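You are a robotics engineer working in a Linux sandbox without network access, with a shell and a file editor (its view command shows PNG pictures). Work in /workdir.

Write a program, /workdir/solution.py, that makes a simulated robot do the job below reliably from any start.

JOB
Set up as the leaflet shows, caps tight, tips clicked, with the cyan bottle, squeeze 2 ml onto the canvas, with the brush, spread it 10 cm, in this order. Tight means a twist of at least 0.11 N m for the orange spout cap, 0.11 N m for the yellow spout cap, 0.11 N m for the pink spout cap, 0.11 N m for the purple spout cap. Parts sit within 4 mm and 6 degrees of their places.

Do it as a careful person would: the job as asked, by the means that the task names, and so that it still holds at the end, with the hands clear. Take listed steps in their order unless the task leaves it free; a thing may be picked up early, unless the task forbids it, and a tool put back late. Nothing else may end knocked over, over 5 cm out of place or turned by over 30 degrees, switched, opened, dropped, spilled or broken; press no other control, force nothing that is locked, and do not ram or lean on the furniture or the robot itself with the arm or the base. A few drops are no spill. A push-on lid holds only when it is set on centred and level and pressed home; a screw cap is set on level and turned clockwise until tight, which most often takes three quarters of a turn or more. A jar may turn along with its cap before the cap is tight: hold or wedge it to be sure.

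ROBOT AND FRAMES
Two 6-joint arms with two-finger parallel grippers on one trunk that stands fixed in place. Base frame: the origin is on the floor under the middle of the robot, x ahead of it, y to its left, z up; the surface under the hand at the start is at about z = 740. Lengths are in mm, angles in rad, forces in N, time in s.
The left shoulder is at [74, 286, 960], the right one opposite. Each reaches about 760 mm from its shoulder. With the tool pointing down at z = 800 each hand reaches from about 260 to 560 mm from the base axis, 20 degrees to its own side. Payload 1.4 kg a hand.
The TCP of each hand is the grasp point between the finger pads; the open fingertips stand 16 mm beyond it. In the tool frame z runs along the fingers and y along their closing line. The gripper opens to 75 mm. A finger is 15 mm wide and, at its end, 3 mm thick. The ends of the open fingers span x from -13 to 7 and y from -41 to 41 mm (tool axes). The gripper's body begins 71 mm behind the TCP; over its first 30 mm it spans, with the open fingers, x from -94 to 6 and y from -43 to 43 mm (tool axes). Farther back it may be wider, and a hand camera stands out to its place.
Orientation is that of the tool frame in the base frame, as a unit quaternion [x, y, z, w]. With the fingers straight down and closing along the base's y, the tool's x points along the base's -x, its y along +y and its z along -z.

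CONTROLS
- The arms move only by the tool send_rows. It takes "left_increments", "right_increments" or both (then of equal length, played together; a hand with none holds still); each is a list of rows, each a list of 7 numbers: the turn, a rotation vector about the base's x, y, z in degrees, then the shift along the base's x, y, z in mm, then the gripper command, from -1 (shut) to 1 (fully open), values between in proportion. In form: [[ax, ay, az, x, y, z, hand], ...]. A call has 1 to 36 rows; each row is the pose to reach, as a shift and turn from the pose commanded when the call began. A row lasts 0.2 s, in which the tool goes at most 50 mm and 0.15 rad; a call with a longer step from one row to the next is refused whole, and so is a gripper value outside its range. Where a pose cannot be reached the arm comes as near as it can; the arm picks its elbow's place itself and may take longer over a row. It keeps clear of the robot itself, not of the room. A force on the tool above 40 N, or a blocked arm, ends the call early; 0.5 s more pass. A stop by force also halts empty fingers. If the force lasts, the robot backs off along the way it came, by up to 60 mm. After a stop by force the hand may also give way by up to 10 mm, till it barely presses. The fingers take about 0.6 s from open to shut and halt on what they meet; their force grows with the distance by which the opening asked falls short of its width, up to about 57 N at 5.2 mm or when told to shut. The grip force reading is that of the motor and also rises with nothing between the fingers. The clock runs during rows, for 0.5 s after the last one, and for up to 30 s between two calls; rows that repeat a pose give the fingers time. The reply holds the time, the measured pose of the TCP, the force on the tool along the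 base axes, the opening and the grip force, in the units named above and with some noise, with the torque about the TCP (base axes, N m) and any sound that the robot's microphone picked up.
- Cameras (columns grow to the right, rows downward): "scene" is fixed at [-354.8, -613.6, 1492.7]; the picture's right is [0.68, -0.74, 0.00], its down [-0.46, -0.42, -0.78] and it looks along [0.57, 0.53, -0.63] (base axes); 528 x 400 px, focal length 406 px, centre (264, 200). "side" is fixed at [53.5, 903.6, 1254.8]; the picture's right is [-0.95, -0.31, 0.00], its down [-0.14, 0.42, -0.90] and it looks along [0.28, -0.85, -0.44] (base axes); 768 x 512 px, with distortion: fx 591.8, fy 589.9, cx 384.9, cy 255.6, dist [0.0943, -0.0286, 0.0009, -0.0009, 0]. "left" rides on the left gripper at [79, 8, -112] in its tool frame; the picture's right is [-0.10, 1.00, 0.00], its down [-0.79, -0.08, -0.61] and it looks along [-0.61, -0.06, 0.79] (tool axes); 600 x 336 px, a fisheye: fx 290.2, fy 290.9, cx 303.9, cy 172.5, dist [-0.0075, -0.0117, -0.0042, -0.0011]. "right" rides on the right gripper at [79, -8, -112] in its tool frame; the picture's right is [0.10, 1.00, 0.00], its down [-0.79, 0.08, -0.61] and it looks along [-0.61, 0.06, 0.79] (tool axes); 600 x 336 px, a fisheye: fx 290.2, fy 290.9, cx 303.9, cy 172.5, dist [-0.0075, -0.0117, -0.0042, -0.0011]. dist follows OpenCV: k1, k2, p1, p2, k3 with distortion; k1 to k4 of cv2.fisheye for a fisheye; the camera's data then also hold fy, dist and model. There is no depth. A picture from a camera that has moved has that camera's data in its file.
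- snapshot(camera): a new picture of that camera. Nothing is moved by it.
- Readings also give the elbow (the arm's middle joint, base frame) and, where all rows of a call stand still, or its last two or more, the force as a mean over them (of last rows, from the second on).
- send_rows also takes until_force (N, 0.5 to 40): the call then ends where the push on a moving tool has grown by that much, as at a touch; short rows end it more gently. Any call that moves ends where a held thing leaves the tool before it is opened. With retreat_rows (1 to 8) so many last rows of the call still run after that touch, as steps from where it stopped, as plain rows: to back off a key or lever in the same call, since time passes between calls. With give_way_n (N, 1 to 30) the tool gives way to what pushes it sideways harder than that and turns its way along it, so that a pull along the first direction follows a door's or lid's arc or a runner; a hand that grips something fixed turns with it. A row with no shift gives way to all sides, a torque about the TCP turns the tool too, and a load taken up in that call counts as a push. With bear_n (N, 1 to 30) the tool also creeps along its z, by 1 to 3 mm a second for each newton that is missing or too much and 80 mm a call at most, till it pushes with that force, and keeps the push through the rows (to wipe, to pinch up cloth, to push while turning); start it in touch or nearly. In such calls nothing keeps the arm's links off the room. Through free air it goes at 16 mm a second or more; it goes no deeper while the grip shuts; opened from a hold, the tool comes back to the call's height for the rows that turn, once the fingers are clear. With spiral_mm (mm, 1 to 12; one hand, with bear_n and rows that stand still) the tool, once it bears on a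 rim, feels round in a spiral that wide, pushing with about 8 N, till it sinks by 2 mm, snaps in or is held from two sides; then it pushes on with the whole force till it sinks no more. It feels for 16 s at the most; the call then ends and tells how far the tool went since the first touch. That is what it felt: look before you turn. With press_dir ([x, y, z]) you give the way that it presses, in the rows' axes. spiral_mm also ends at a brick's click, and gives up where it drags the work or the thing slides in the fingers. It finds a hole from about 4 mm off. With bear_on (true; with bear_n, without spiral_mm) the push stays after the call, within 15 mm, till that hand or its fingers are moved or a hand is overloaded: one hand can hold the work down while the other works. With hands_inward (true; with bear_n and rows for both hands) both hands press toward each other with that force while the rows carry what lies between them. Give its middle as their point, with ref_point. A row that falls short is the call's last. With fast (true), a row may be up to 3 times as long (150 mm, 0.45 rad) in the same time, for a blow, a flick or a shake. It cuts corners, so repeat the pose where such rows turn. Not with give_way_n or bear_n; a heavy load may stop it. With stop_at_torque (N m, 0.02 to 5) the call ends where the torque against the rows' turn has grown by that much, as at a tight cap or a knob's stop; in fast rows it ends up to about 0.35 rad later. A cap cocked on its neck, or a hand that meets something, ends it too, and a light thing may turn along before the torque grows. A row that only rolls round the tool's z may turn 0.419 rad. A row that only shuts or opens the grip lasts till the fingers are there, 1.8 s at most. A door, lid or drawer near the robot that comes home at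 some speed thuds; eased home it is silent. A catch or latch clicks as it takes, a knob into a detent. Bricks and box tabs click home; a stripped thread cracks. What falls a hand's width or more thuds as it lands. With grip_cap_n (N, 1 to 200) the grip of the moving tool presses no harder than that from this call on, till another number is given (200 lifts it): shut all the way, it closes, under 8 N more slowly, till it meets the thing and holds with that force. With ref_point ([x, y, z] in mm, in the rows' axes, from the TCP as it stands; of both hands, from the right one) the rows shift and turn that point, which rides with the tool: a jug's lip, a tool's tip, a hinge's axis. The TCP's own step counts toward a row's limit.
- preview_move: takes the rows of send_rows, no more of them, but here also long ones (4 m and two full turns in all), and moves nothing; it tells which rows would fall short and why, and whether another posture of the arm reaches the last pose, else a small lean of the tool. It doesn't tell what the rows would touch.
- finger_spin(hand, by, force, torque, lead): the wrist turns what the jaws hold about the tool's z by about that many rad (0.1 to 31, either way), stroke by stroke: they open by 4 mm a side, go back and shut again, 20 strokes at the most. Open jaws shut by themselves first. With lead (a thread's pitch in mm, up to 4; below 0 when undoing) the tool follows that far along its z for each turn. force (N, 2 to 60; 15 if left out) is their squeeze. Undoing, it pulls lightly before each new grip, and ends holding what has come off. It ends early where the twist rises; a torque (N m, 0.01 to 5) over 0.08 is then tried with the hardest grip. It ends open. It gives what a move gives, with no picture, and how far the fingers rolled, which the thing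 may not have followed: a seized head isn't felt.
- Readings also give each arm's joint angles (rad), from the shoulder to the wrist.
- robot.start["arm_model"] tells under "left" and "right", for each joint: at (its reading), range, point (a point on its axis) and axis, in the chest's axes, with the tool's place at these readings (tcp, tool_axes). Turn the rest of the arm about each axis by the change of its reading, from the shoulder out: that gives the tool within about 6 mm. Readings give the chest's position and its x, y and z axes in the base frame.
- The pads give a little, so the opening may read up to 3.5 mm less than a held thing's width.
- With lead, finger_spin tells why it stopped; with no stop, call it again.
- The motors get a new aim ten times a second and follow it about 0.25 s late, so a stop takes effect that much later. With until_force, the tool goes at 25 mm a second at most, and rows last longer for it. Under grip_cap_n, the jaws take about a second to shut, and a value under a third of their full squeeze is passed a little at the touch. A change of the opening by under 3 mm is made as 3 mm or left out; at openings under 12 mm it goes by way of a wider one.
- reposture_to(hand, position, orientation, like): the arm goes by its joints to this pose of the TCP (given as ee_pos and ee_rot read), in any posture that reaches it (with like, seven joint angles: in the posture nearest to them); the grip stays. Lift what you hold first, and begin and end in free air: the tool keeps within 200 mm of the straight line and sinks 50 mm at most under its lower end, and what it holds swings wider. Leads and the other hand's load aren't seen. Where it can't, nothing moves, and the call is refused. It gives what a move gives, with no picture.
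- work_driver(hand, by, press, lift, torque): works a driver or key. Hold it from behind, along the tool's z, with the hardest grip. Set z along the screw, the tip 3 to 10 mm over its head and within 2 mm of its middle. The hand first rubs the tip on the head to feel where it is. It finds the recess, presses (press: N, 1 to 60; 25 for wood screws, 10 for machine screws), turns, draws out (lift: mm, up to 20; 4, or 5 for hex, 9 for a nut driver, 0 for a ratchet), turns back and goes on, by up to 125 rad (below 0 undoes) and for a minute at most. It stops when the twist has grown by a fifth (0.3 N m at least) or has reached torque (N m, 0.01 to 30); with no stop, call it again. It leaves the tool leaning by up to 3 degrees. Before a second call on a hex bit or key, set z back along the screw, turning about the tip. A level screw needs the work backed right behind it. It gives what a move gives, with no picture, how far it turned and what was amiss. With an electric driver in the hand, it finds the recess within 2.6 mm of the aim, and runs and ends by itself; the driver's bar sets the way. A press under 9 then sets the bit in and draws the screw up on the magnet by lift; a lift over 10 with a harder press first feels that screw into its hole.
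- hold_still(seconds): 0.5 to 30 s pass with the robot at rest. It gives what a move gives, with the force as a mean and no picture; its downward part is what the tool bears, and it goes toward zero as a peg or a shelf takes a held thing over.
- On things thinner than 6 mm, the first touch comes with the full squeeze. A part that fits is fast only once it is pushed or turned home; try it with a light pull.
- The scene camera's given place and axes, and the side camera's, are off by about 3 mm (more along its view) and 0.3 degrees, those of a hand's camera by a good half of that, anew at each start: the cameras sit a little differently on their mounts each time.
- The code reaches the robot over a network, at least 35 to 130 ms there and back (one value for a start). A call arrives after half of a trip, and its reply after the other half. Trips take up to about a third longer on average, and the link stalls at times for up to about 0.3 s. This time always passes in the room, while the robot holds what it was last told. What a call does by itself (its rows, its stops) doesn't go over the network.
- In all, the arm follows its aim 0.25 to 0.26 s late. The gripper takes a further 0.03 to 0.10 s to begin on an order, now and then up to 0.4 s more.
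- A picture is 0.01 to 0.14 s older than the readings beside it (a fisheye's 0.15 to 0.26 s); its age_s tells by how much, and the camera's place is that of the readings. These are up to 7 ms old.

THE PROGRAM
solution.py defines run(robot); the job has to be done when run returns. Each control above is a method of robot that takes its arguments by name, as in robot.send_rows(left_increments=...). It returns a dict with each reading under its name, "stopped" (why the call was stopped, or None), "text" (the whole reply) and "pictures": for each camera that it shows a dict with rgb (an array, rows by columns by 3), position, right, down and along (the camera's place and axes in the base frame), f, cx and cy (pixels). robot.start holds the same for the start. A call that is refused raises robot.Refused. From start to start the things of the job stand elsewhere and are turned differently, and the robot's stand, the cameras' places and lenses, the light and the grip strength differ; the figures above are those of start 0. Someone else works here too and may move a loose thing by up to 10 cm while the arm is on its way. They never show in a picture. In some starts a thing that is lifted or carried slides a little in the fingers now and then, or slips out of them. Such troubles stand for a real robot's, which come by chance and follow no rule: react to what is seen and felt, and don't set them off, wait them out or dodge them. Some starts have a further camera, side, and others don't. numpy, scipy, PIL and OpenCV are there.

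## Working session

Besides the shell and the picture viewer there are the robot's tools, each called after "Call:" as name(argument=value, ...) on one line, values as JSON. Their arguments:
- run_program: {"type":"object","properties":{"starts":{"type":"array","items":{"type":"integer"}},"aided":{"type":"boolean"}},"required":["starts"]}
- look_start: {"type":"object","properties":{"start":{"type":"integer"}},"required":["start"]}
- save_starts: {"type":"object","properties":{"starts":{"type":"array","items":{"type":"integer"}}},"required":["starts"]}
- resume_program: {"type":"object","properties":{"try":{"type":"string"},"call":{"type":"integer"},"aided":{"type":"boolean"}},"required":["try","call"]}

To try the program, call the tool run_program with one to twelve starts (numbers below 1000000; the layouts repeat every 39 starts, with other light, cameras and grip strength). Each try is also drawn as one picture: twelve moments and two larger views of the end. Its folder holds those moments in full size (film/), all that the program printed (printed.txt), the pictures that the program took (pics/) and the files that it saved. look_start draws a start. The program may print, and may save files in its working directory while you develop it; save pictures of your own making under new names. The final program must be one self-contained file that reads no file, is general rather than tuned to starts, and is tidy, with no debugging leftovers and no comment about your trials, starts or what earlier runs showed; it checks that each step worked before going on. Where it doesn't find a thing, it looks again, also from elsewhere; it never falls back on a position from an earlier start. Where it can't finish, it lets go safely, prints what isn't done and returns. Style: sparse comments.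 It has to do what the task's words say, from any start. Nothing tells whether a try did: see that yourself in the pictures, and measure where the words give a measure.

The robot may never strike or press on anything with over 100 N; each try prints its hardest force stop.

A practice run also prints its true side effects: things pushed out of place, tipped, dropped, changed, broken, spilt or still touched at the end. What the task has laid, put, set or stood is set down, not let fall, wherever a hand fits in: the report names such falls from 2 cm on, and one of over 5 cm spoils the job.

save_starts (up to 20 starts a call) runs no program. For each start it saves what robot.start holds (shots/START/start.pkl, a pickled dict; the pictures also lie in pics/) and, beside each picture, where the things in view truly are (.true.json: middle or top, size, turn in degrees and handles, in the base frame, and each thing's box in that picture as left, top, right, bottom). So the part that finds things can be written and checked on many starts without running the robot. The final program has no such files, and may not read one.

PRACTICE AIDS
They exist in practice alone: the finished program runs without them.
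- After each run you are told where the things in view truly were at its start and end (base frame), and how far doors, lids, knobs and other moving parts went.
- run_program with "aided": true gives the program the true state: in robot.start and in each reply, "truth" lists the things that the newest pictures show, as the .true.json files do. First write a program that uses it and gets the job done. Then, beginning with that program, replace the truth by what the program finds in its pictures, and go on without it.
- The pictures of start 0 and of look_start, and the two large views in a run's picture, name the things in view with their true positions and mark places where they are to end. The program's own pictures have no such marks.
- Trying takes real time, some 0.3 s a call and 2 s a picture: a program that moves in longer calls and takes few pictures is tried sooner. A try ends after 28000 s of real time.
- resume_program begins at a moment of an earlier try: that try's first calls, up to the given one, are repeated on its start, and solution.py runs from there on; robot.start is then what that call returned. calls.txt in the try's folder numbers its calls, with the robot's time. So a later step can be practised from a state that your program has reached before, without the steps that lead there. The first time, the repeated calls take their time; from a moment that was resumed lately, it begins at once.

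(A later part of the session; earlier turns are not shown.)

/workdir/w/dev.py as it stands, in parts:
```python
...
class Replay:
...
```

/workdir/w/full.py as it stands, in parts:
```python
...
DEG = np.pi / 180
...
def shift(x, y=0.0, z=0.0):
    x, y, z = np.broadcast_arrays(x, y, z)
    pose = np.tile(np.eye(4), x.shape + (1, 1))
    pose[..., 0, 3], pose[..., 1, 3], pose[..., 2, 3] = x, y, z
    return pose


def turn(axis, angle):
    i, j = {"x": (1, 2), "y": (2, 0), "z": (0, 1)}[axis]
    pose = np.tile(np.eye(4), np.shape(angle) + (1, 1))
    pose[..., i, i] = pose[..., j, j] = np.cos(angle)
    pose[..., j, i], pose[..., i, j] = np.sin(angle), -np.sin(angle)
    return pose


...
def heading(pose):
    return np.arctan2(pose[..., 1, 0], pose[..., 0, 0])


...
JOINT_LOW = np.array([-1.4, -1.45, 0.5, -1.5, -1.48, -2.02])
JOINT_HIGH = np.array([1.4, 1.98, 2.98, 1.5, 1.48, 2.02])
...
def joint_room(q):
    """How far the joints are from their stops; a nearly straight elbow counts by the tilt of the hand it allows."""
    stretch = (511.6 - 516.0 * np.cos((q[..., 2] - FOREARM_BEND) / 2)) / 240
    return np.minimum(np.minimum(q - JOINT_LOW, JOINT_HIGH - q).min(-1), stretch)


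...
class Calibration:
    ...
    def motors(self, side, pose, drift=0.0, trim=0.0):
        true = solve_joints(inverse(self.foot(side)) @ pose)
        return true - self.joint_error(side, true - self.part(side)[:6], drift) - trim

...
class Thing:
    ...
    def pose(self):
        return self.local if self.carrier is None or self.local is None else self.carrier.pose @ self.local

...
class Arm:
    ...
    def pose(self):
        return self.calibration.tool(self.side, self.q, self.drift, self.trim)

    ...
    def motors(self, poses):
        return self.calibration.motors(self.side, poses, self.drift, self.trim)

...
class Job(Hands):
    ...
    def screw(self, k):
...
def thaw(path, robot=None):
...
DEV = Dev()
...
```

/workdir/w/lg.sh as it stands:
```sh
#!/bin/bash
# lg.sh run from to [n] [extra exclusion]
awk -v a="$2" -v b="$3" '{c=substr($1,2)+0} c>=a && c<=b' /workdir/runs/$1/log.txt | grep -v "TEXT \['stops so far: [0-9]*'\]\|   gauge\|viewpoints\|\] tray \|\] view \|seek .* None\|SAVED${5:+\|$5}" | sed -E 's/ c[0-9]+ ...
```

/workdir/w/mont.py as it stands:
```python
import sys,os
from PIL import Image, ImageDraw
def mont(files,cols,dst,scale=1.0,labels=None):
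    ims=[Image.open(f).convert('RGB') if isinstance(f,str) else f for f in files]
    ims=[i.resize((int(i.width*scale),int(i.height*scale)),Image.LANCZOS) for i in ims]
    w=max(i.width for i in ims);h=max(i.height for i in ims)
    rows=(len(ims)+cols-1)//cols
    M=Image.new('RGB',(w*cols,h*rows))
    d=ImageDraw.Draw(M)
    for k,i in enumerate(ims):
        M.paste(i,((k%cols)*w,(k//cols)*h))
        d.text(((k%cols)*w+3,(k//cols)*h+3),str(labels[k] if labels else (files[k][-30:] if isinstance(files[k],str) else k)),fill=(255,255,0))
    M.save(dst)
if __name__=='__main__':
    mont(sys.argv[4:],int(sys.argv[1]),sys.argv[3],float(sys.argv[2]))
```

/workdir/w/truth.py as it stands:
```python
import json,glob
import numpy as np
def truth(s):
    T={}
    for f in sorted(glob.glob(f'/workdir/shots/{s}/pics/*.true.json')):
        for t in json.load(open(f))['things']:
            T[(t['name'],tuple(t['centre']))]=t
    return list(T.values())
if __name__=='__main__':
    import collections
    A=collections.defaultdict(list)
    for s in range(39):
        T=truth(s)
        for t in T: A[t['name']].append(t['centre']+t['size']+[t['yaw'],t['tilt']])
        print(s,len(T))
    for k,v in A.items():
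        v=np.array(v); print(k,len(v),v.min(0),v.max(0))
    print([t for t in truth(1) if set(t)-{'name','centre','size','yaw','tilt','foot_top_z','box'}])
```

```bash
cd /workdir/w; ls ../runs/036_start54/pics | grep png | tail -28 | tr '\n' ' '; echo; ls ../runs/036_start60/pics | grep png | tail -28 | tr '\n' ' '; sed -n 1,200p dev.py | head -150
```

```text
564_left.png 565_right.png 567_right.png 574_left.png 575_right.png 577_left.png 578_right.png 583_left.png 584_right.png 586_left.png 588_right.png 594_right.png 598_right.png 603_left.png 608_left.png 613_left.png 618_left.png 623_left.png 629_right.png 636_left.png 638_right.png 639_left.png 642_left.png 649_right.png 650_left.png 661_left.png 667_left.png 669_left.png 
649_left.png 650_right.png 652_right.png 659_left.png 660_right.png 662_left.png 663_right.png 668_left.png 669_right.png 671_left.png 673_right.png 678_right.png 682_right.png 687_left.png 693_left.png 698_left.png 703_left.png 708_left.png 714_right.png 720_left.png 722_right.png 723_left.png 726_left.png 734_right.png 735_left.png 746_left.png 752_left.png 754_right.png import sys,glob,pickle,json
sys.path.insert(0,'/workdir/w')
src=''.join(open(f).read() for f in sorted(glob.glob('/workdir/w/src/*.py')))+open('/workdir/w/devhooks.py').read()
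open('/workdir/w/full.py','w').write(src)
from full import *
from truth import truth
from mont import mont
from PIL import Image, ImageDraw
np.set_printoptions(precision=2,suppress=True,linewidth=170)
def load(s): return pickle.load(open(f'/workdir/shots/{s}/start.pkl','rb'))
def true_tray(s):
    c=[t['centre'] for t in truth(s) if t['name']=='canvas'][0]; return shift(c[0]-81.6,c[1]-335.1,0.)
FOOT=FEET
def lock(cal,h,q,drift,p,gap,white,wide):
    pose,doubt=cal.expect(h,q,drift); v=View(p,pose,doubt); v.hand=h; v.gap=gap; tray=cal.tray()
    v.clear&=1-v.silhouette(finger_hulls(gap),4,MOUNTS[h])
    if h in white: v.white=white[h]
    st=None; big=np.sqrt(doubt.diagonal()[:3].max())>3 or np.sqrt(doubt.diagonal()[3:].max())>0.7*DEG
    if big: st=nudged(pose,search(lambda x:tray_match(v,tray,nudged(pose,x),v.clear*0),doubt,count=1200 if wide else 300))
    f=fit_camera(v,tray,st,reaches=(8,5,3,2) if big else (5,3,2)); v.share=0 if f is None else f[3]; v.step=np.zeros(6)
    if v.share>0.5:
        v.step=difference(f[0],pose)*[1,1,1,57.3,57.3,57.3]
        v.pose=cal.learn(h,q,drift,*f[:3]); v.doubt=np.linalg.inv(np.linalg.inv(doubt)+f[1])
        if h not in white and v.balance(apply(cal.tray(),BARE_TABLE)): white[h]=v.white
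    v.q=q; v.drift=drift
    return v
def old_views(run,s,verbose=False):
    D=pickle.load(open(f'/workdir/runs/{run}/data.pkl','rb'))
    cal=Calibration(); white={}
    for rnd in range(2):
        out=[]; prev={}; cal.covariance=np.diag(cal.SCALE**2) if rnd==0 else cal.covariance
        for i,p in enumerate(D['pics']):
            h=p['cam']
            if h not in FEET: continue
            L=D['log'][p['log']]; q=solve_joints(inverse(FEET[h])@View.stated_pose(p)@inverse(MOUNTS[h]))
            drift=np.clip((q-prev.get(h,q))/0.01,-1,1); prev[h]=q
            v=lock(cal,h,q,drift,p,L[h+'_finger_gap'],white,i==0); v.i=i; out.append(v)
            if verbose and rnd==0: print(i,h,'share %.2f'%v.share,v.step,cal.x[-3:]*[1,1,57.3])
    return out,cal
def true_things(s,T=None):
    out=[]
    for t in T or truth(s):
        n=t['name']; w=n.split()
        kind,paint={'stool':('riser','sky'),'canvas':('canvas','marble'),'small':('cup','hollow')}.get(w[0]) or (('bottle',w[1]) if w[0]=='short' else (w[2],w[0]))
        th=Thing(n,kind,paint); c=t['centre']
        th.put(shift(c[0],c[1],t['foot_top_z'][0])@turn('z',(t['yaw']+(90 if kind=='canvas' else 0))*DEG)); out.append(th)
    return out
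def kit():
    L=[Thing('canvas','canvas','marble'),Thing('brush','brush','orange')]+[Thing(f'riser {i}','riser','sky') for i in range(4)]
    L+=[Thing('cyan bottle','squeeze bottle','teal')]+[Thing(c+' bottle','bottle',c) for c in COLOURS]+[Thing('cup','cup','hollow')]
    return L+[Thing(c+' '+k,k,c) for k in('cap','tip') for c in COLOURS]
def draw(v,things,scale=1.5,others=None):
    im=Image.fromarray(v.rgb).resize((int(v.rgb.shape[1]*scale),int(v.rgb.shape[0]*scale)),Image.BICUBIC); d=ImageDraw.Draw(im)
    for t in things:
        if t.pose is None: continue
        for paint,pts,n,dep in outline(v,t,t.pose,[o for o in (others or things) if o.pose is not None]):
            for x,y in (v.project(apply(t.pose,pts))+0.5)*scale-0.5: d.point((x,y),fill=(0,255,0))
    return im.rotate(180) if v.fisheye else im
def survey_offline(V,T,verbose=True,s=None):
    tray=Thing('tray','tray'); tray.put(T); known=[tray]; K=kit(); TT=true_things(s) if s is not None else []
    def allowed(p):
        x,y,_=apply(inverse(T),p)[0]; return -200<x<330 and -680<y<600 and not(-87<x and abs(y)<175)
    res=[]
    for t in K:
        t0=time.time(); r=find(t,V,790. if t.kind=='canvas' else TABLE,known,allowed)
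        if r is None: res.append((t.name,0,None,None)); verbose and print(t.name,'NONE'); continue
        if r[0]>0.3: t.put(r[1]); t.doubt=r[2]; known.append(t)
        c=[u for u in TT if u.kind==t.kind and u.paint==t.paint]; e=None
        if c:
            P=true_tray(s)@inverse(T)@r[1]; u=min(c,key=lambda u:norm(u.pose[:2,3]-P[:2,3])); e=np.r_[P[:3,3]-u.pose[:3,3],wrap(heading(P)-heading(u.pose),np.pi/2)/DEG if t.kind in HEADINGS else 0]
        res.append((t.name,r[0],r[1],e))
        if verbose: print(t.name.ljust(14),'%.2f'%r[0],r[1][:3,3].round(1),'%.0f'%(heading(r[1])/DEG),e,np.sqrt(r[2].diagonal()[:2]),'%.2fs'%(time.time()-t0))
    return known,res
import time

def replies(run):
    out=[]
    with open(f'/workdir/runs/{run}/replies.pkl','rb') as f:
        while True:
            try: out.append(pickle.load(f))
            except EOFError: break
    return out
class Replay:
    class Refused(Exception): pass
    def __init__(self,run,skip=0):
        self.R=replies(run); self.start=self.R[0][2]; self.i=1+skip
    def __getattr__(self,name):
        if name.startswith('__'): raise AttributeError(name)
        def call(**kw):
            n,k,r=self.R[self.i]; self.i+=1; assert n==name,(n,name,self.i)
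            r=dict(r); r['pictures']={c:dict(p,rgb=cv2.imdecode(p['rgb'],1)) for c,p in r['pictures'].items()}
            return r
        return call
import full, os
def replay_survey(run):
    os.makedirs('/tmp/rp',exist_ok=True); os.chdir('/tmp/rp'); keep=[]
    w=World(Replay(run)); DEV.surveyed=lambda w,v: keep.extend(v); w.survey(); os.chdir('/workdir/w'); return w,keep
def views_of(run,state,skip=lambda i:False):
    """all hand views of a run, placed with the calibration of a saved state"""
    w=thaw(f'/workdir/runs/{state}'); out=[]; gap={}
    for t in w.things: t.local=None
    for i,(n,k,r) in enumerate(replies(run)):
        for s in FEET: gap[s]=r.get(s+'_finger_gap',gap.get(s))
        if n=='snapshot' and k['camera'] in FEET and not skip(i):
            s=k['camera']; p=r['pictures'][s]; p=dict(p,rgb=cv2.imdecode(p['rgb'],1))
            q=solve_joints(inverse(FEET[s])@View.stated_pose(p)@inverse(MOUNTS[s])); pose,doubt=w.calibration.expect(s,q,0*q)
            v=View(p,pose,doubt+spread(.7,.1)); v.clear&=1-v.silhouette(finger_hulls(gap[s]),3,w.calibration.mount(s)); v.white=w.white[s]; v.side=s; v.call=i; v.gap=gap[s]; v.q=q
            f=fit_camera(v,w.tray.pose); v.share=0 if f is None else f[3]
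            if v.share>0.5: v.pose=f[0]
            v.cache={}; out.append(v)
    return w,out
```

```bash
cd /workdir/w; python mont.py 2 1 /tmp/m.png ../runs/036_start54/pics/{603,623}_left.png ../runs/036_start60/pics/{687,708}_left.png ../runs/036_start54/pics/636_left.png ../runs/036_start60/pics/720_left.png
```

```text
(no output)
```

View /tmp/m.png

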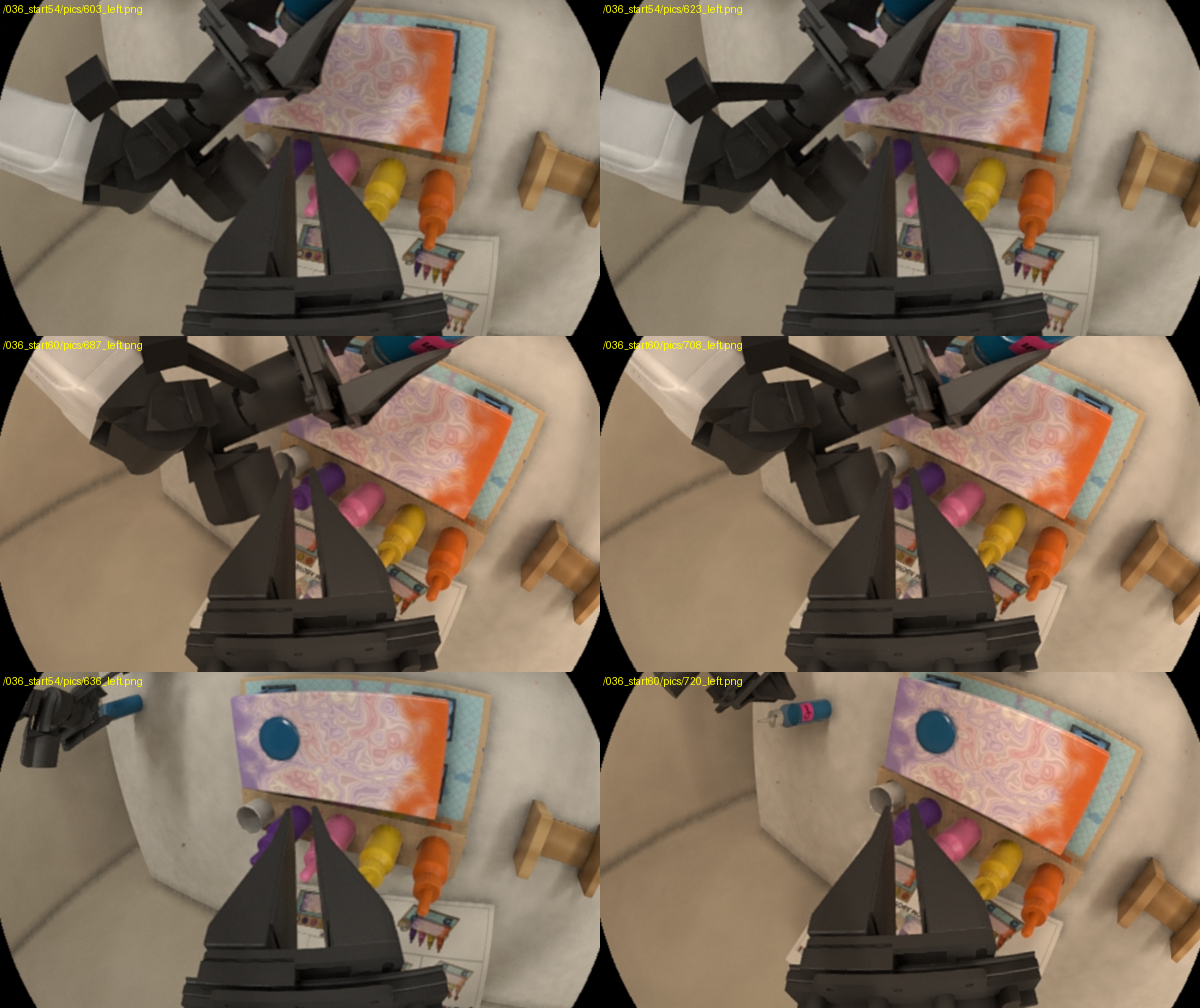

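```bash
cd /workdir/w; grep -h "pulse lasted" ../runs/*/log.txt | awk '{printf "%.1f\n",$NF}' | sort | uniq -c; grep -h -A3 "pulse lasted" ../runs/036_start57/log.txt | cut -c1-150 | head; ./lg.sh 036_start55 255 312 70 "refit\|slid"
```

```text
      3 0.8
     24 0.9
     58 1.0
     19 1.1
      4 1.2
     13 1.3
      7 1.4
[588 t1376 c125] pulse lasted 1.00
[589 t1378 c125]   sent r lag [ -3. -15.   5.   1.  25.  -3.] miss [-0.3 -1.2  4.9] gap 44.90 gf 6.10 F [2.79, 1.24, -2.68] T [0.07, -0.03, 0.02] {'gr
[590 t1380 c125]   sent r lag [  2. -20.   4. -14.  22.   5.] miss [-1.7  0.4  6.5] gap 44.90 gf 5.80 F [-2.2, -3.1, -1.7] T [-0.01, 0.04, 0.02]  
[591 t1380 c126] view 208 left - tray [381.28   7.32   0.46]
--
[593 t1383 c126] pulse lasted 1.00
[594 t1384 c126]   sent r lag [-3. -5. -9. 12. 25. -7.] miss [ 0.4 -0.5  3.7] gap 44.90 gf 5.70 F [-0.98, 0.14, -2.15] T [0.05, -0.01, -0.02] {'grip_c
[595 t1386 c126]   sent r lag [  0. -18.   2.  -4.  21.  -1.] miss [-1.5 -0.5  5.7] gap 44.90 gf 5.80 F [5.9, 2.9, -3.3] T [-0.02, 0.06, 0.07]  
[596 t1386 c126] view 209 left - tray [381.28   7.32   0.46]
[255 t546] sent r miss [2.2 1.5 4.3] gap 23.20 gf 25.80 
[256 t551] sent l miss [-0. -0.2 2.2] gap 36.10 gf 0.10 
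[257 t557] sent r miss [-0.2 1.1 -1.3] gap 23.20 gf 25.40 
[258 t561] sent l miss [ 0.3 -2. -3.1] gap 9.90 gf 0.00 
[260 t561] measured purple bottle ((0.95), (147.0)) [545.67 38.21 802.72] lean 0.45 
[261 t565] sent r miss [2.2 0.8 3. ] gap 23.20 gf 25.80 
[261 t565] settle [ 2.21 0.84 3.02 9.25 -4.03 1.86]
[263 t565] measured purple bottle ((0.95), (149.0)) [542.45 37.07 779.85] lean 0.53 
[263 t565] lined up [-1.12 -1.84 -3.39]
[264 t569] sent r miss [-0.5 -0.9 0.3] gap 23.20 gf 25.50 
[264 t569] settle [-0.46 -0.9 0.29 -1.46 0.5 -3.06]
[266 t569] measured purple bottle ((0.95), (143.0)) [546.19 39.73 782.58] lean 0.21 
[266 t569] lined up [ 2.33 -0.58 -0.74]
[267 t573] sent r miss [-0. -0.4 -2.5] gap 23.20 gf 26.00 
[267 t573] settle [-0.01 -0.4 -2.49 3.29 2.67 1.76]
[269 t573] measured purple bottle ((0.93), (145.0)) [546.22 38.28 785.72] lean 0.23 
[269 t573] lined up [ 1.99 -1.22 2.43]
[270 t577] sent r miss [0.6 1. 2.5] gap 23.20 gf 25.30 
[270 t577] settle [ 0.59 0.97 2.53 1.53 -5.34 1.77]
[272 t577] measured purple bottle ((0.95), (142.0)) [544.26 38.68 780.9 ] lean 0.18 
[272 t577] lined up [ 0.64 -1.25 -2.39]
[273 t581] sent r miss [-0.4 1.5 -1.2] gap 23.20 gf 26.00 
[273 t581] entered 0 [ 0.41 -1.48 12.79]
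[274 t582] sent r miss [ 1.5 0.9 -1.9] gap 23.20 gf 25.30 
[274 t582] down [-1.31 -1.04 -0.84 0.24 0.34 0.12]
[275 t584] sent r miss [2.3 1.5 0.5] gap 36.10 gf 0.00 
[276 t585] sent r miss [-0.2 0.3 4.3] gap 36.10 gf 0.00 
[278 t585] PLACED purple bottle 0.85 159.00 [-1.43 -0.36 0.35] 0.44 
[278 t585] STEP orange cap
[278 t585] plan orange cap 1.35 left direct 24.00
[279 t590] sent r miss [-2.3 -0.4 0.9] gap 36.10 gf 0.00 
[280 t595] sent l miss [-0.5 0.7 -4.4] gap 46.00 gf 0.00 
[282 t599] sent l miss [-0.2 -0. -0.5] gap 46.00 gf 0.20 
[282 t599] settle [-0.16 -0.05 -0.49 0.34 0.65 -2.36]
[283 t601] sent l miss [ 0.2 -0.6 -0.5] gap 46.00 gf 0.00 
[283 t601] at grasp [ 0.2 -0.6 -0.44] [268.47 -91.96 739.97]
[284 t602] sent l miss [ 0.6 0.3 -0.8] gap 30.80 gf 27.10 {'grip_cap_n': 30.0} 
[285 t604] sent l miss [ 1.4 -2.5 4. ] gap 30.80 gf 27.70 
[286 t610] sent l miss [ 0.7 1.5 -4.3] gap 30.80 gf 27.50 
[287 t615] sent r miss [-1.1 0.8 -3.4] gap 9.90 gf 0.10 
[289 t615] measured orange cap ((0.90), (108.0)) [539.65 240.79 892.74] lean 0.54 
[290 t619] sent l miss [ 0.7 1.8 -1.2] gap 30.80 gf 27.40 
[290 t619] settle [ 0.76 1.82 -1.24 -2.96 0.05 5.03]
[292 t619] measured orange cap ((0.89), (94.0)) [540.53 243.49 870.98] lean 0.10 
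[292 t619] lined up [-0.84 -0.8 1.1 ]
[293 t622] sent l miss [ 0.5 -1.6 -1.7] gap 30.80 gf 27.30 
[293 t622] entered 0 [-0.5 1.57 -1.33]
[294 t624] sent l miss [ 0.5 -2.3 -1.8] gap 30.80 gf 27.10 
[294 t624] down [-0.51 2.35 -1.24 -0.09 -0.14 0.39]
[295 t625] sent l miss [ 1.1 -1.3 0.1] gap 44.10 gf 0.10 
[296 t626] sent l miss [ 1.3 -2.2 4.3] gap 44.10 gf 0.00 
[298 t626] PLACED orange cap 0.97 118.00 [ 0.01 0.08 -0.45] 0.13 
[298 t626] sweep left 16.00 210.00 400.00
[299 t631] sent r miss [-2. -2.3 2.2] gap 9.90 gf 0.00 
[299 t631] TROUBLE Failed a place is out of reach
[300 t632] sent l miss [ 1.5 -0.8 3. ] gap 55.90 gf 0.10 
[301 t634] sent l miss [1. 0.1 0. ] gap 55.90 gf 0.00 
[302 t637] sent l miss [ 0.3 0.4 -2.8] gap 55.90 gf 0.00 
[303 t640] sent r miss [ 2.6 2.5 -2.1] gap 9.90 gf 0.00 
[303 t640] sweep left 16.00 210.00 400.00
[303 t640] TROUBLE Failed a place is out of reach
[304 t642] sent l miss [-0.5 -0.9 0.8] gap 55.90 gf 0.00 
[305 t645] sent r miss [-0.4 -0. 0.2] gap 9.90 gf 0.00 
[305 t645] sweep left 16.00 210.00 400.00
[305 t645] TROUBLE Failed a place is out of reach
[306 t648] sent l miss [0.3 0.3 1.1] gap 55.90 gf 0.00 
[307 t651] sent r miss [-0.3 -0.5 -1. ] gap 9.90 gf 0.00 
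[307 t651] sweep left 16.00 210.00 400.00
[307 t651] TROUBLE Failed a place is out of reach
[308 t654] sent l miss [-0.2 0.8 0.2] gap 55.90 gf 0.10 
```

```bash
cd /workdir/w; cat src/d_arm.py
```

```text
# ---------------------------------------------------------------- moving an arm

STIFFNESS = np.array([80.0, 80.0, 80.0, 10.0, 10.0, 10.0])
FRICTION = np.array([4.5, 11.0, -11.0, 9.0, -5.0, 4.5]) * 1e-3
FINGER_BALLS = np.array([(3.5, 1.5, 14.5, 2), (-4, 1.5, 12.5, 2), (2.5, 2.5, 3, 3), (-12, 2.5, 1, 3), (1.5, 4, -11, 5),
                         (-10, 4, -11, 5), (-22, 3, -12, 5), (-2, 8, -28, 10), (-28, 5, -28, 9), (-7, 13, -50, 16),
                         (-35, 10, -52, 16), (-7, 13, -64, 16), (-55, 10, -64, 18)], float)
HAND_BALLS = np.vstack([np.c_[grid((-12, -44, -76), (-26, 0, 26), [-86]), np.full(9, 23)],
                        [(-44, 0, -115, 36), (-44, 0, -150, 38), (8, 0, -113, 13), (32, 0, -113, 12), (56, 0, -113, 12)]])


def ramp(length, stride):
    """Shares of a way for successive rows, easing in and out."""
    count = max(int(np.ceil(length / stride)), 1)
    speeds = np.r_[0.5, np.ones(count - 1), 0.5] if count < 3 else np.r_[0.35, 0.7, np.ones(count - 2), 0.65, 0.3]
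    return np.cumsum(speeds) / speeds.sum()


class Arm:
    """One arm. Its joints are springs with friction, so a force is made by aiming them past their goals."""

    def __init__(self, robot, calibration, side):
        self.robot, self.calibration, self.side = robot, calibration, side
        self.read(robot.start)
        self.goal, self.aim, self.opening = self.q, self.q, self.gap
        self.drift, self.trim, self.bias, self.bare_bias = np.zeros((4, 6))
        self.force, self.adrift, self.heard = np.zeros(3), False, ""
        self.held, self.hold, self.grasp, self.held_gap = None, None, None, 0.0

    def read(self, reply):
        pose = rigid(reply[self.side + "_ee_pos"], Rotation.from_quat(reply[self.side + "_ee_rot"]).as_matrix())
        self.q = solve_joints(inverse(FEET[self.side]) @ pose)
        self.gap = reply[self.side + "_finger_gap"]

    @property
    def pose(self):
        return self.calibration.tool(self.side, self.q, self.drift, self.trim)

    @property
    def target(self):
        return self.calibration.tool(self.side, self.goal, self.drift, self.trim)

    def motors(self, poses):
        return self.calibration.motors(self.side, poses, self.drift, self.trim)

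    def fingers(self):
        """The fingers as a thing that hides others; they are as dark as a hollow."""
        fingers = Thing("fingers", "fingers", pieces=[Piece(hull, "hollow") for hull in finger_hulls(self.gap)])
        fingers.put(self.pose)
        return fingers

    def balls(self, q, gap, load=True):
        """Centres and radii of balls that cover the fingers, the hand, what it holds, and the arm."""
        frames = links(q + self.calibration.joint_error(self.side, q, 0.0) + self.trim)
        shoulder, elbow, pitch, yaw, tool = (self.calibration.foot(self.side) @ frame for frame in frames)
        finger = FINGER_BALLS + (0, gap / 2, 0, 0)
        hand = np.vstack([np.stack([finger, finger * (1, -1, 1, 1)], 1).reshape(-1, 4), HAND_BALLS,
                          np.r_[self.calibration.mount(self.side)[:3, 3], 16]])
        if load and self.held is not None:
            filling = self.held.balls()
            hand = np.vstack([hand, np.c_[apply(self.held.local, filling[:, :3]), filling[:, 3]]])
        centres = [apply(tool, hand[:, :3]), apply(yaw, [(0, 0, 0), (0, 0, 35)]),
                   apply(pitch, [(0, 0, 0)]), apply(elbow @ turn("y", q[..., 2] - np.pi / 2), grid((0, 60, 120, 180), [0], [50])),
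                   apply(shoulder @ turn("y", q[..., 1]), grid([0], [0], (140, 200, 264)))]
        return np.concatenate(centres, -2), np.r_[hand[:, 3], np.full(10, 45.0)]

    def windup(self, q, force):
        """How far the aims must lead the joints for the tool to exert a force."""
        places = links(q[..., None, :] + np.vstack([np.zeros(6), np.eye(6) * 1e-5]))[-1][..., :3, 3]
        return ((places[..., 1:, :] - places[..., :1, :]) * force[..., None, :]).sum(-1) / 1e-2 / STIFFNESS

    def play(self, path, opening=None, force=None, rest=0, shake=0.0, **options):
        """Goes through joint angles, one set a row; tells whether it got through.

        Opening and force may be given for each row; a single force is built up evenly on the way.
        """
        path, force = np.array(path), self.force if force is None else np.asarray(force, float)
        if joint_room(path).min() < min(joint_room(self.goal), 0) - 0.01:
            raise Failed("a place is out of reach")
        forces = force if force.ndim > 1 else np.linspace(self.force, force, len(path) + 1)[1:]
        openings = np.broadcast_to(self.opening if opening is None else opening, len(path))
        rows = np.c_[path + self.windup(path, forces) + self.bias + shake, openings]
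        for q in path:
            self.drift, self.goal = np.clip(self.drift + (q - self.goal) / 0.0016, -1, 1), q
        self.force = forces[-1]
        return self.send(np.vstack([rows] + [rows[-1]] * rest), **options)

    def send(self, wanted, **options):
        """Sends rows of joint aims and opening, split where a step is too long."""
        rows, last = [], self.aim
        for aim, opening in zip(np.clip(wanted[:, :6], JOINT_LOW - 0.03, JOINT_HIGH + 0.03), wanted[:, 6]):
            step = difference(*links(np.array([aim, last]))[-1])
            count = 1 + int(max(norm(step[:3]) / 47, norm(step[3:]) / 0.14))
            rows += [np.r_[between, opening] for between in np.linspace(last, aim, count + 1)[1:]]
            last = aim
        self.heard = ""
        through = all(self.call(part, **options) for part in np.array_split(np.array(rows), 1 + (len(rows) - 1) // 36))
        if not through:
            self.find_aim(0 if self.held else self.gap + 4)
        if self.held and self.gap < 0.6 * self.held_gap:
            thing, pose = self.held, self.held.pose
            self.forget(shift(*pose[:2, 3], thing.level) @ turn("z", heading(pose)))
            thing.lost = True
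            raise Failed(f"the {thing.name} slipped from the fingers")
        return through

    def find_aim(self, opening):
        """A stop or a pose out of reach changes the robot's aim; the arm shows the new one once it is shaken to rest."""
        self.goal, self.aim, self.force, self.adrift = self.q, self.q + self.bias, np.zeros(3), False
        shake = np.outer(np.r_[np.linspace(2.3, 0.5, 10) * (-1) ** np.arange(10), 0], FRICTION)
        self.call(np.c_[self.aim + shake, np.full(len(shake), opening)])
        self.goal, self.aim = self.q, self.q + self.bias

    def call(self, rows, **options):
        steps = difference(links(rows[:, :6])[-1], links(self.aim)[-1])
        increments = np.c_[steps[:, 3:] / DEG, steps[:, :3], np.clip(rows[:, 6] / 37.5 - 1, -1, 1)]
        try:
            reply = self.robot.send_rows(**{self.side + "_increments": increments.tolist()}, **options)
        except self.robot.Refused as refusal:
            self.goal, self.force = self.q, np.zeros(3)
            raise Failed(f"a move was refused: {refusal}") from refusal
        self.read(reply)
        self.aim, self.opening = rows[-1, :6], rows[-1, 6]
        self.heard += " ".join(line for line in reply["text"].splitlines() if line.startswith("heard"))
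        self.adrift |= "out of reach" in reply["text"]
        DEV.sent(self, reply, options)  # dev
        return not reply["stopped"]

    def follow(self, corners, stride=36.0, **options):
        """Goes straight in joint space from corner to corner."""
        if self.adrift:
            self.find_aim(self.opening)
        corners = np.vstack([self.goal, corners])
        length = np.r_[0, np.cumsum(joint_way(corners[:-1], corners[1:]) + 1e-6)]
        at = ramp(length[-1], stride) * length[-1]
        return self.play(np.stack([np.interp(at, length, c) for c in corners.T], 1), **options)

    def glide(self, pose, stride=12.0, **options):
        """Goes straight to a pose."""
        step = difference(pose, self.target)
        shares = ramp(max(norm(step[:3]), 250 * norm(step[3:])), stride)
        return self.play(self.motors(nudged(self.target, shares[:, None] * step)), **options)

    def wiggle(self, path, amplitudes):
        """Goes along a path with a shake that takes the friction out of the joints."""
        shake = np.outer(np.r_[amplitudes * (-1) ** np.arange(len(path)), 0], FRICTION)
        through = self.play(np.vstack([path, path[-1]]), shake=shake)
        self.drift = np.zeros(6)
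        return through

    def settle(self, pose):
        """Comes to rest at a near pose, and learns from the miss."""
        if self.adrift:
            self.find_aim(self.opening)
        self.drift = np.zeros(6)
        want = self.motors(pose)
        lead = int(joint_way(self.goal, want) / 10)
        path = np.vstack([np.linspace(self.goal, want, lead + 2)[1:], np.tile(want, (10, 1))])
        if self.wiggle(path, np.r_[np.zeros(lead), np.linspace(2.3, 0.5, 11)]):
            miss = difference(pose, self.pose)
            DEV.note("settle", miss * (1, 1, 1, 1000, 1000, 1000))  # dev
            if norm(miss[:3]) > 20:
                raise Failed("something is in the hand's way")
            self.bias = self.bias + (not self.adrift) * np.interp(norm(miss[:2]), (0.8, 2.5), (0.3, 0.8)) * (want - self.q)

    def take(self, thing, hold, miss=np.eye(4)):
        thing.carrier, thing.local = self, inverse(hold @ miss)
        self.held, self.hold, self.grasp, self.held_gap, self.bare_bias = thing, hold, thing.local, self.gap, self.bias

    def forget(self, pose, carrier=None):
        """Notes that the held thing is now at a pose of its own."""
        self.held.put(pose, carrier)
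        self.held.doubt = resting(self.held, 2.0)
        self.held, self.bias = None, self.bare_bias

    def grip(self, opening, squeeze=None):
        return self.send(np.r_[self.aim, opening][None], **({} if squeeze is None else {"grip_cap_n": squeeze}))


def joint_way(a, b):
    """About how far the hand goes between two sets of joint angles."""
    return norm((a - b) * (450, 400, 350, 330, 330, 300))
```

```bash
cd /workdir/w; cat t91.py; ls ../runs/036_start55/*.pkl | head -30; sed -n 1,400p src/a_base.py | grep -n "def joint_room" -A12; grep -n "def solve_joints" -A32 src/a_base.py
```

```text
from dev import *
import traceback
run='034_start50'
os.makedirs('/tmp/rp',exist_ok=True); os.chdir('/tmp/rp')
R=Replay(run); w=thaw(f'/workdir/runs/{run}/state_finding_the_paint.pkl',R); R.i=1+DEV.calls
sd=w.set_down
def set_down(arm,site):
    try: return sd(arm,site)
    except Failed as e:
        print('FAILED',e,[ (f.name,f.lineno) for f in traceback.extract_tb(e.__traceback__)]); 
        for a in w.arms: print(a.side,a.q,a.pose[:3,3],w.clearance(a,a.q[None],a.gap),w.clearance(a,a.q[None],a.gap,partner=False))
        print('parked',w.clearance(w.arms[1],PARKED['right'][None],10))
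        raise
w.set_down=set_down
g=w.gauge; V=[]
def gauge(d,views): g(d,views); V.append([(v,w.brush.pose.copy()) for v in views])
w.gauge=gauge
w.spread_paint()
pickle.dump([[(v.rgb,v.pose,b) for v,b in x] for x in V],open('/tmp/V.pkl','wb'))
ims=[]
for x in V[:2]:
    v,b=x[0]; S=3
    im=Image.fromarray(v.rgb).resize((600*S,336*S),Image.BICUBIC); d=ImageDraw.Draw(im)
    P=np.vstack([apply(b,w.brush.pieces[3].points),apply(b,w.brush.pieces[2].points)]+[apply(w.canvas.pose,np.linspace(a,c,40)) for a,c in (((-63.5,-127,17.6),(-63.5,127,17.6)),((63.5,-127,17.6),(63.5,127,17.6)),((-63.5,127,17.6),(63.5,127,17.6)))])
    for px,py in (v.project(P)+.5)*S-.5: d.ellipse((px-1.5,py-1.5,px+1.5,py+1.5),fill=(0,255,0))
    ims.append(im.rotate(180).crop((400,100,1700,1008)))
ims[0].save('/workdir/w/a.png')
../runs/036_start55/replies.pkl
../runs/036_start55/state_brush_back.pkl
../runs/036_start55/state_canvas.pkl
../runs/036_start55/state_checking_the_canvas.pkl
../runs/036_start55/state_cyan_bottle_back.pkl
../runs/036_start55/state_drip_cup.pkl
../runs/036_start55/state_end.pkl
../runs/036_start55/state_finding_the_paint.pkl
../runs/036_start55/state_orange_bottle.pkl
../runs/036_start55/state_orange_cap.pkl
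../runs/036_start55/state_orange_tip.pkl
../runs/036_start55/state_pink_bottle.pkl
../runs/036_start55/state_pink_cap.pkl
../runs/036_start55/state_pink_tip.pkl
../runs/036_start55/state_purple_bottle.pkl
../runs/036_start55/state_purple_cap.pkl
../runs/036_start55/state_purple_tip.pkl
../runs/036_start55/state_riser_1.pkl
../runs/036_start55/state_riser_2.pkl
../runs/036_start55/state_riser_3.pkl
../runs/036_start55/state_riser_4.pkl
../runs/036_start55/state_spreading_the_paint.pkl
../runs/036_start55/state_squeezing_the_paint.pkl
../runs/036_start55/state_survey.pkl
../runs/036_start55/state_yellow_bottle.pkl
../runs/036_start55/state_yellow_cap.pkl
../runs/036_start55/state_yellow_tip.pkl
158:def joint_room(q):
159-    """How far the joints are from their stops; a nearly straight elbow counts by the tilt of the hand it allows."""
160-    stretch = (511.6 - 516.0 * np.cos((q[..., 2] - FOREARM_BEND) / 2)) / 240
161-    return np.minimum(np.minimum(q - JOINT_LOW, JOINT_HIGH - q).min(-1), stretch)
162-
163-
164-def gravity_load(q):
165-    """Rough torque of the arm's own weight on each joint, in N m."""
166-    shoulder, elbow, pitch, yaw, tool = links(q)
167-    at = [frame[..., :3, 3] for frame in (shoulder, elbow, pitch, yaw)]
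168-    hand = (tool @ shift(-39.0, 0.0, -86.0))[..., :3, 3]
169-    masses = [(1.4, (at[0] + at[1]) / 2), (1.0, (at[1] + at[2]) / 2), (0.9, at[3]), (0.7, hand)]
170-    axes = [shoulder[..., :3, 1]] * 3 + [yaw[..., :3, 2], tool[..., :3, 2]]
143:def solve_joints(pose):
144-    """Joint angles for a tool pose given from the arm's foot; an arm that is too short comes out stretched."""
145-    wrist = pose @ inverse(FLANGE)
146-    x, y, z = np.moveaxis(wrist[..., :3, 3], -1, 0)
147-    azimuth = np.arctan2(y, x)
148-    m = turn("z", -azimuth) @ wrist
149-    pitch = np.arctan2(-m[..., 2, 0], m[..., 0, 0])
150-    out, up = np.hypot(x, y) - 20.0 - 74.0 * np.cos(pitch), z + 74.0 * np.sin(pitch)
151-    bend = np.arccos(np.clip((out ** 2 + up ** 2 - UPPER_ARM ** 2 - FOREARM ** 2) / (2 * UPPER_ARM * FOREARM), -1, 1))
152-    shoulder = np.arctan2(out, up) - np.arctan2(FOREARM * np.sin(bend), UPPER_ARM + FOREARM * np.cos(bend))
153-    elbow = bend + FOREARM_BEND
154-    return np.stack([azimuth, shoulder, elbow, wrap(pitch + np.pi / 2 - shoulder - elbow),
155-                     np.arcsin(np.clip(m[..., 1, 0], -1, 1)), np.arctan2(-m[..., 1, 2], m[..., 1, 1])], -1)
156-
157-
158-def joint_room(q):
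159-    """How far the joints are from their stops; a nearly straight elbow counts by the tilt of the hand it allows."""
160-    stretch = (511.6 - 516.0 * np.cos((q[..., 2] - FOREARM_BEND) / 2)) / 240
161-    return np.minimum(np.minimum(q - JOINT_LOW, JOINT_HIGH - q).min(-1), stretch)
162-
163-
164-def gravity_load(q):
165-    """Rough torque of the arm's own weight on each joint, in N m."""
166-    shoulder, elbow, pitch, yaw, tool = links(q)
167-    at = [frame[..., :3, 3] for frame in (shoulder, elbow, pitch, yaw)]
168-    hand = (tool @ shift(-39.0, 0.0, -86.0))[..., :3, 3]
169-    masses = [(1.4, (at[0] + at[1]) / 2), (1.0, (at[1] + at[2]) / 2), (0.9, at[3]), (0.7, hand)]
170-    axes = [shoulder[..., :3, 1]] * 3 + [yaw[..., :3, 2], tool[..., :3, 2]]
171-    load = [np.zeros(q.shape[:-1])]
172-    for k, axis in enumerate(axes):
173-        j = min(k, 3)
174-        moment = sum(mass * (place - at[j]) for mass, place in masses[j:])
175-        load.append(9.81e-3 * (moment[..., 0] * axis[..., 1] - moment[..., 1] * axis[..., 0]))
```

```bash
cd /workdir/w; cat > t94.py <<'E'
from dev import *
import traceback
run='036_start55'
os.makedirs('/tmp/rp',exist_ok=True); os.chdir('/tmp/rp')
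R=Replay(run); w=thaw(f'/workdir/runs/{run}/state_orange_cap.pkl',R); R.i=1+DEV.calls
sw=w.sweep; S=[]
def sweep(cap): S.append(sw(cap)); return S[-1]
w.sweep=sweep
try: w.screw(0)
except Failed as e: print(e,[(f.name,f.lineno) for f in traceback.extract_tb(e.__traceback__)])
arm,hold,low,high=S[0]; cap=w.caps[0]
print(JOINT_LOW,JOINT_HIGH)
for a in np.arange(low,high+.01,10*DEG):
    print(round(a/DEG),[ (joint_room(arm.motors(shift(*cap.pose[:3,3])@shift(0,0,h)@turn('z',heading(cap.carrier.pose)+a)@hold))).round(3) for h in (-6,1,14,24,32)], arm.motors(shift(*cap.pose[:3,3])@turn('z',heading(cap.carrier.pose)+a)@hold))
E
python t94.py 2>&1 | tail -24 | sed 's/np.float64//g'
```

```text
a place is out of reach [('<module>', 9), ('screw', 2124), ('travel', 1490), ('go', 1497), ('follow', 1009), ('play', 952)]
[-1.4  -1.45  0.5  -1.5  -1.48 -2.02] [1.4  1.98 2.98 1.5  1.48 2.02]
210 [(0.069), (0.06), (0.041), (0.026), (-0.006)] [-0.1   0.97  0.79  1.35 -0.32  1.64]
220 [(0.088), (0.079), (0.06), (0.045), (0.032)] [-0.1   0.93  0.85  1.27 -0.32  1.46]
230 [(0.107), (0.097), (0.078), (0.063), (0.051)] [-0.1   0.9   0.9   1.19 -0.31  1.28]
240 [(0.125), (0.115), (0.096), (0.081), (0.068)] [-0.1   0.88  0.95  1.12 -0.29  1.1 ]
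250 [(0.141), (0.131), (0.112), (0.097), (0.084)] [-0.11  0.85  0.99  1.06 -0.26  0.92]
260 [(0.155), (0.145), (0.126), (0.111), (0.098)] [-0.11  0.84  1.03  1.01 -0.23  0.74]
270 [(0.167), (0.157), (0.138), (0.122), (0.109)] [-0.11  0.82  1.06  0.96 -0.19  0.57]
280 [(0.175), (0.166), (0.146), (0.131), (0.118)] [-0.11  0.81  1.08  0.93 -0.15  0.39]
290 [(0.181), (0.171), (0.152), (0.136), (0.123)] [-0.11  0.8   1.09  0.91 -0.1   0.22]
300 [(0.184), (0.174), (0.155), (0.139), (0.126)] [-0.12  0.8   1.1   0.9  -0.05  0.05]
310 [(0.183), (0.173), (0.154), (0.138), (0.125)] [-0.12  0.8   1.09  0.91 -0.   -0.12]
320 [(0.178), (0.169), (0.149), (0.134), (0.121)] [-0.12  0.81  1.08  0.92  0.05 -0.29]
330 [(0.171), (0.161), (0.142), (0.127), (0.114)] [-0.12  0.82  1.07  0.95  0.09 -0.46]
340 [(0.161), (0.151), (0.132), (0.116), (0.103)] [-0.12  0.83  1.04  0.99  0.13 -0.63]
350 [(0.148), (0.138), (0.119), (0.103), (0.091)] [-0.13  0.85  1.01  1.03  0.17 -0.81]
360 [(0.132), (0.123), (0.104), (0.088), (0.075)] [-0.13  0.87  0.97  1.09  0.2  -0.99]
370 [(0.115), (0.105), (0.087), (0.071), (0.059)] [-0.13  0.89  0.93  1.16  0.22 -1.17]
380 [(0.097), (0.087), (0.068), (0.053), (0.041)] [-0.13  0.92  0.87  1.23  0.24 -1.35]
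390 [(0.078), (0.068), (0.05), (0.035), (0.022)] [-0.13  0.95  0.81  1.31  0.24 -1.53]
400 [(0.059), (0.05), (0.031), (-0.011), (-0.061)] [-0.13  0.99  0.75  1.39  0.24 -1.71]
```

```bash
cd /workdir/w; grep -A28 "CRASH" ../runs/036_start58/log.txt | head -34 | cut -c1-200; ./lg.sh 036_start58 150 188 70 "slid"
```

```text
[258 t593 c98] CRASH Traceback (most recent call last):
  File "solution.py", line 2534, in run
    w.insist(*step)
    ~~~~~~~~^^^^^^^
  File "solution.py", line 1890, in insist
    return step(*arguments)
  File "solution.py", line 2116, in screw
    self.set_cap(k)
    ~~~~~~~~~~~~^^^
  File "solution.py", line 2154, in set_cap
    self.move(self.caps[k], Site(self.bottles[k], shift(0, 0, CAP_START), 110 - CAP_START))
    ~~~~~~~~~^^^^^^^^^^^^^^^^^^^^^^^^^^^^^^^^^^^^^^^^^^^^^^^^^^^^^^^^^^^^^^^^^^^^^^^^^^^^^^
  File "solution.py", line 1833, in move
    _, arm, hold, end = self.plan(thing, site, toll)
                        ~~~~~~~~~^^^^^^^^^^^^^^^^^^^
  File "solution.py", line 1598, in plan
    best = *self.leg(thing, start, site), site
            ~~~~~~~~^^^^^^^^^^^^^^^^^^^^
  File "solution.py", line 1587, in leg
    there = self.rate(arm, thing, end, holds)
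  File "solution.py", line 1564, in rate
    poses = site.pose @ spins_of(thing)
            ^^^^^^^^^
  File "solution.py", line 1543, in pose
    return self.local if self.carrier is None else self.carrier.pose @ self.local
                                                   ~~~~~~~~~~~~~~~~~~^~~~~~~~~~~~
ValueError: matmul: Input operand 0 does not have enough dimensions (has 0, gufunc core with signature (n?,k),(k,m?)->(n?,m?) requires 1)

[259 t595 c98]   sent l lag [ 1. -8. 16. -9.  6.  1.] miss [-0.7  1.6 -0.6] gap 9.90 gf 0.00 F [-4.2, 0.2, -0.8] T [0.02, -0.01, -0.02]  
--
[262 t603 c98] CRASH Traceback (most recent call last):
  File "solution.py", line 2534, in run
    w.insist(*step)
    ~~~~~~~~^^^^^^^
[150 t339] sent l miss [-1.4 -0.8 -1.8] gap 17.50 gf 59.80 
[150 t339] touched [ 1.41 0.82 -0.18 0.24 -0.5 -0.15]
[152 t342] sent l miss [-1.2 0.4 -2.2] gap 36.90 gf 0.00 
[154 t345] sent l miss [-0.5 1.5 2.6] gap 36.90 gf 0.10 
[155 t345] refit canvas 0.91 61.00 [-1.61 1.01 -0.06 -0. -0.02 1.29] [0.42 0.42]
[155 t345] PLACED canvas [-1.58 1.02 0. 0. 0. 1.29] [479.83 4.67]
[155 t345] STEP orange bottle
[155 t345] plan orange bottle 1.91 left direct 46.00
[156 t349] sent r miss [-1.4 -0.4 -1.7] gap 9.90 gf 0.10 
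[157 t356] sent l miss [-3.4 0.2 -3. ] gap 36.90 gf 0.00 
[158 t356] refit orange bottle 0.91 93.00 [ 0.95 1.88 0.02 -0. 0. 0. ] [0.74 0.89]
[159 t360] sent l miss [-1. 0.8 0. ] gap 36.90 gf 0.00 
[159 t360] settle [-0.94 0.75 0.02 7.06 -3.93 -1.14]
[160 t362] sent l miss [-0.6 1.8 -3.6] gap 36.90 gf 0.10 
[160 t362] at grasp [-0.6 1.8 -3.62] [ 375.41 -231.15 739.97]
[161 t365] sent l miss [-0.5 0.8 -3.1] gap 36.90 gf 0.10 
[161 t365] settle [-0.49 0.81 -3.04 9.76 1.89 0.14]
[161 t365] at grasp [-0.49 0.81 -3.04] [ 375.41 -231.15 739.97]
[162 t368] sent l miss [-0.1 -0.4 0.3] gap 36.90 gf 0.10 
[162 t368] settle [-0.1 -0.47 0.28 0.33 -2.66 -1.93]
[162 t368] at grasp [-0.1 -0.47 0.28] [ 375.41 -231.15 739.97]
[163 t370] sent l miss [-0.4 -0.3 0.1] gap 23.20 gf 27.30 {'grip_cap_n': 30.0} 
[164 t371] sent l miss [ 0.4 -2.9 9.8] gap 23.20 gf 27.70 
[165 t375] sent l miss [103.4 252.3 -66.4] gap 0.00 gf 38.80 stopped in row 11 (left hand): the held thing left the tool; the commanded pose is now the measured one
[166 t378] sent l miss [ 0. -1. 2.2] gap 0.00 gf 39.50 
[166 t378] TROUBLE Failed the orange bottle slipped from the fingers
[167 t380] sent l miss [ 0.1 -0.3 -0.5] gap 0.00 gf 39.00 
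[168 t383] sent r miss [0.5 1.4 1. ] gap 9.90 gf 0.10 
[169 t388] sent l miss [-1.2 1.7 -2.7] gap 0.00 gf 39.00 
[170 t390] sent r miss [ 0.7 -1.6 -2.3] gap 9.90 gf 0.10 
[171 t390] refit pink tip 0.00 33.00 [0. 0. 0. 0. 0. 0.] [4. 4.]
[171 t390] find orange bottle [ 509.61 -249.9 740. ] 0.02 0.39 89.00
[171 t390] find orange bottle [ 524.31 -244.41 740. ] 90.00 0.56 65.00
[171 t390] find orange bottle [ 524.31 -244.41 740. ] 90.00 0.90 72.00
[171 t390] find orange bottle [456.97 155.53 755.7 ] 1.81 0.24 14.00
[171 t390] find orange bottle [460.72 184.81 740. ] 0.00 0.06 22.00
[171 t390] find orange bottle [468.88 248.51 740. ] 90.00 0.00 0.00
[171 t390] find orange bottle [468.88 248.51 740. ] 90.00 0.31 12.00
[171 t390] find orange bottle [457.45 159.26 753.7 ] 1.78 0.28 13.00
[171 t390] seek orange bottle (0.9, array([ 482.61, -229.29, 762.04]))
[172 t395] sent r miss [ 0.1 -1.3 -2.5] gap 9.90 gf 0.00 
[174 t400] sent r miss [-0.4 0.1 -1.9] gap 9.90 gf 0.00 
[175 t400] find orange bottle [ 505.96 -247.16 740. ] 0.02 0.35 187.00
[175 t400] find orange bottle [ 522.88 -244.47 740. ] 89.99 0.55 192.00
[175 t400] find orange bottle [ 522.88 -244.47 740. ] 90.00 0.89 179.00
[175 t400] find orange bottle [ 489.73 -201.98 740. ] 0.00 0.14 195.00
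[175 t400] find orange bottle [ 516.32 -244.47 740. ] 89.98 0.55 192.00
[175 t400] find orange bottle [ 516.32 -244.47 740. ] 90.01 0.88 179.00
[175 t400] seek orange bottle (0.89, array([ 482.42, -229.22, 762.1 ]))
[175 t400] plan orange bottle inf None direct None
[175 t400] plan orange bottle inf None direct None
[175 t400] plan orange bottle inf None direct None
[175 t400] plan orange bottle inf None direct None
[175 t400] plan orange bottle inf None direct None
[175 t400] set aside orange bottle inf None None
[175 t400] TROUBLE Failed the orange bottle cannot be reached
[176 t408] sent l miss [ 1.8 -1. -0.3] gap 0.00 gf 38.90 
[177 t410] sent r miss [ 1. -0.6 2.8] gap 9.90 gf 0.00 
[178 t414] sent r miss [ 0.8 -1.8 1. ] gap 9.90 gf 0.00 
[179 t414] seek pink tip (0.59, array([ 532.74, -288.66, 739.99]))
[180 t417] sent r miss [-0.6 -0. 1.4] gap 9.90 gf 0.20 
[181 t417] refit pink tip 0.82 29.00 [ 0.01 0.13 -0. 0. -0. -0. ] [0.53 0.46]
[181 t417] plan orange bottle inf None direct None
[181 t417] plan orange bottle inf None direct None
[181 t417] plan orange bottle inf None direct None
[181 t417] plan orange bottle inf None direct None
[181 t417] plan orange bottle inf None direct None
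[181 t417] set aside orange bottle inf None None
[181 t417] TROUBLE Failed the orange bottle cannot be reached
[182 t423] sent l miss [-0.8 -0.2 0.4] gap 0.00 gf 39.50 
```

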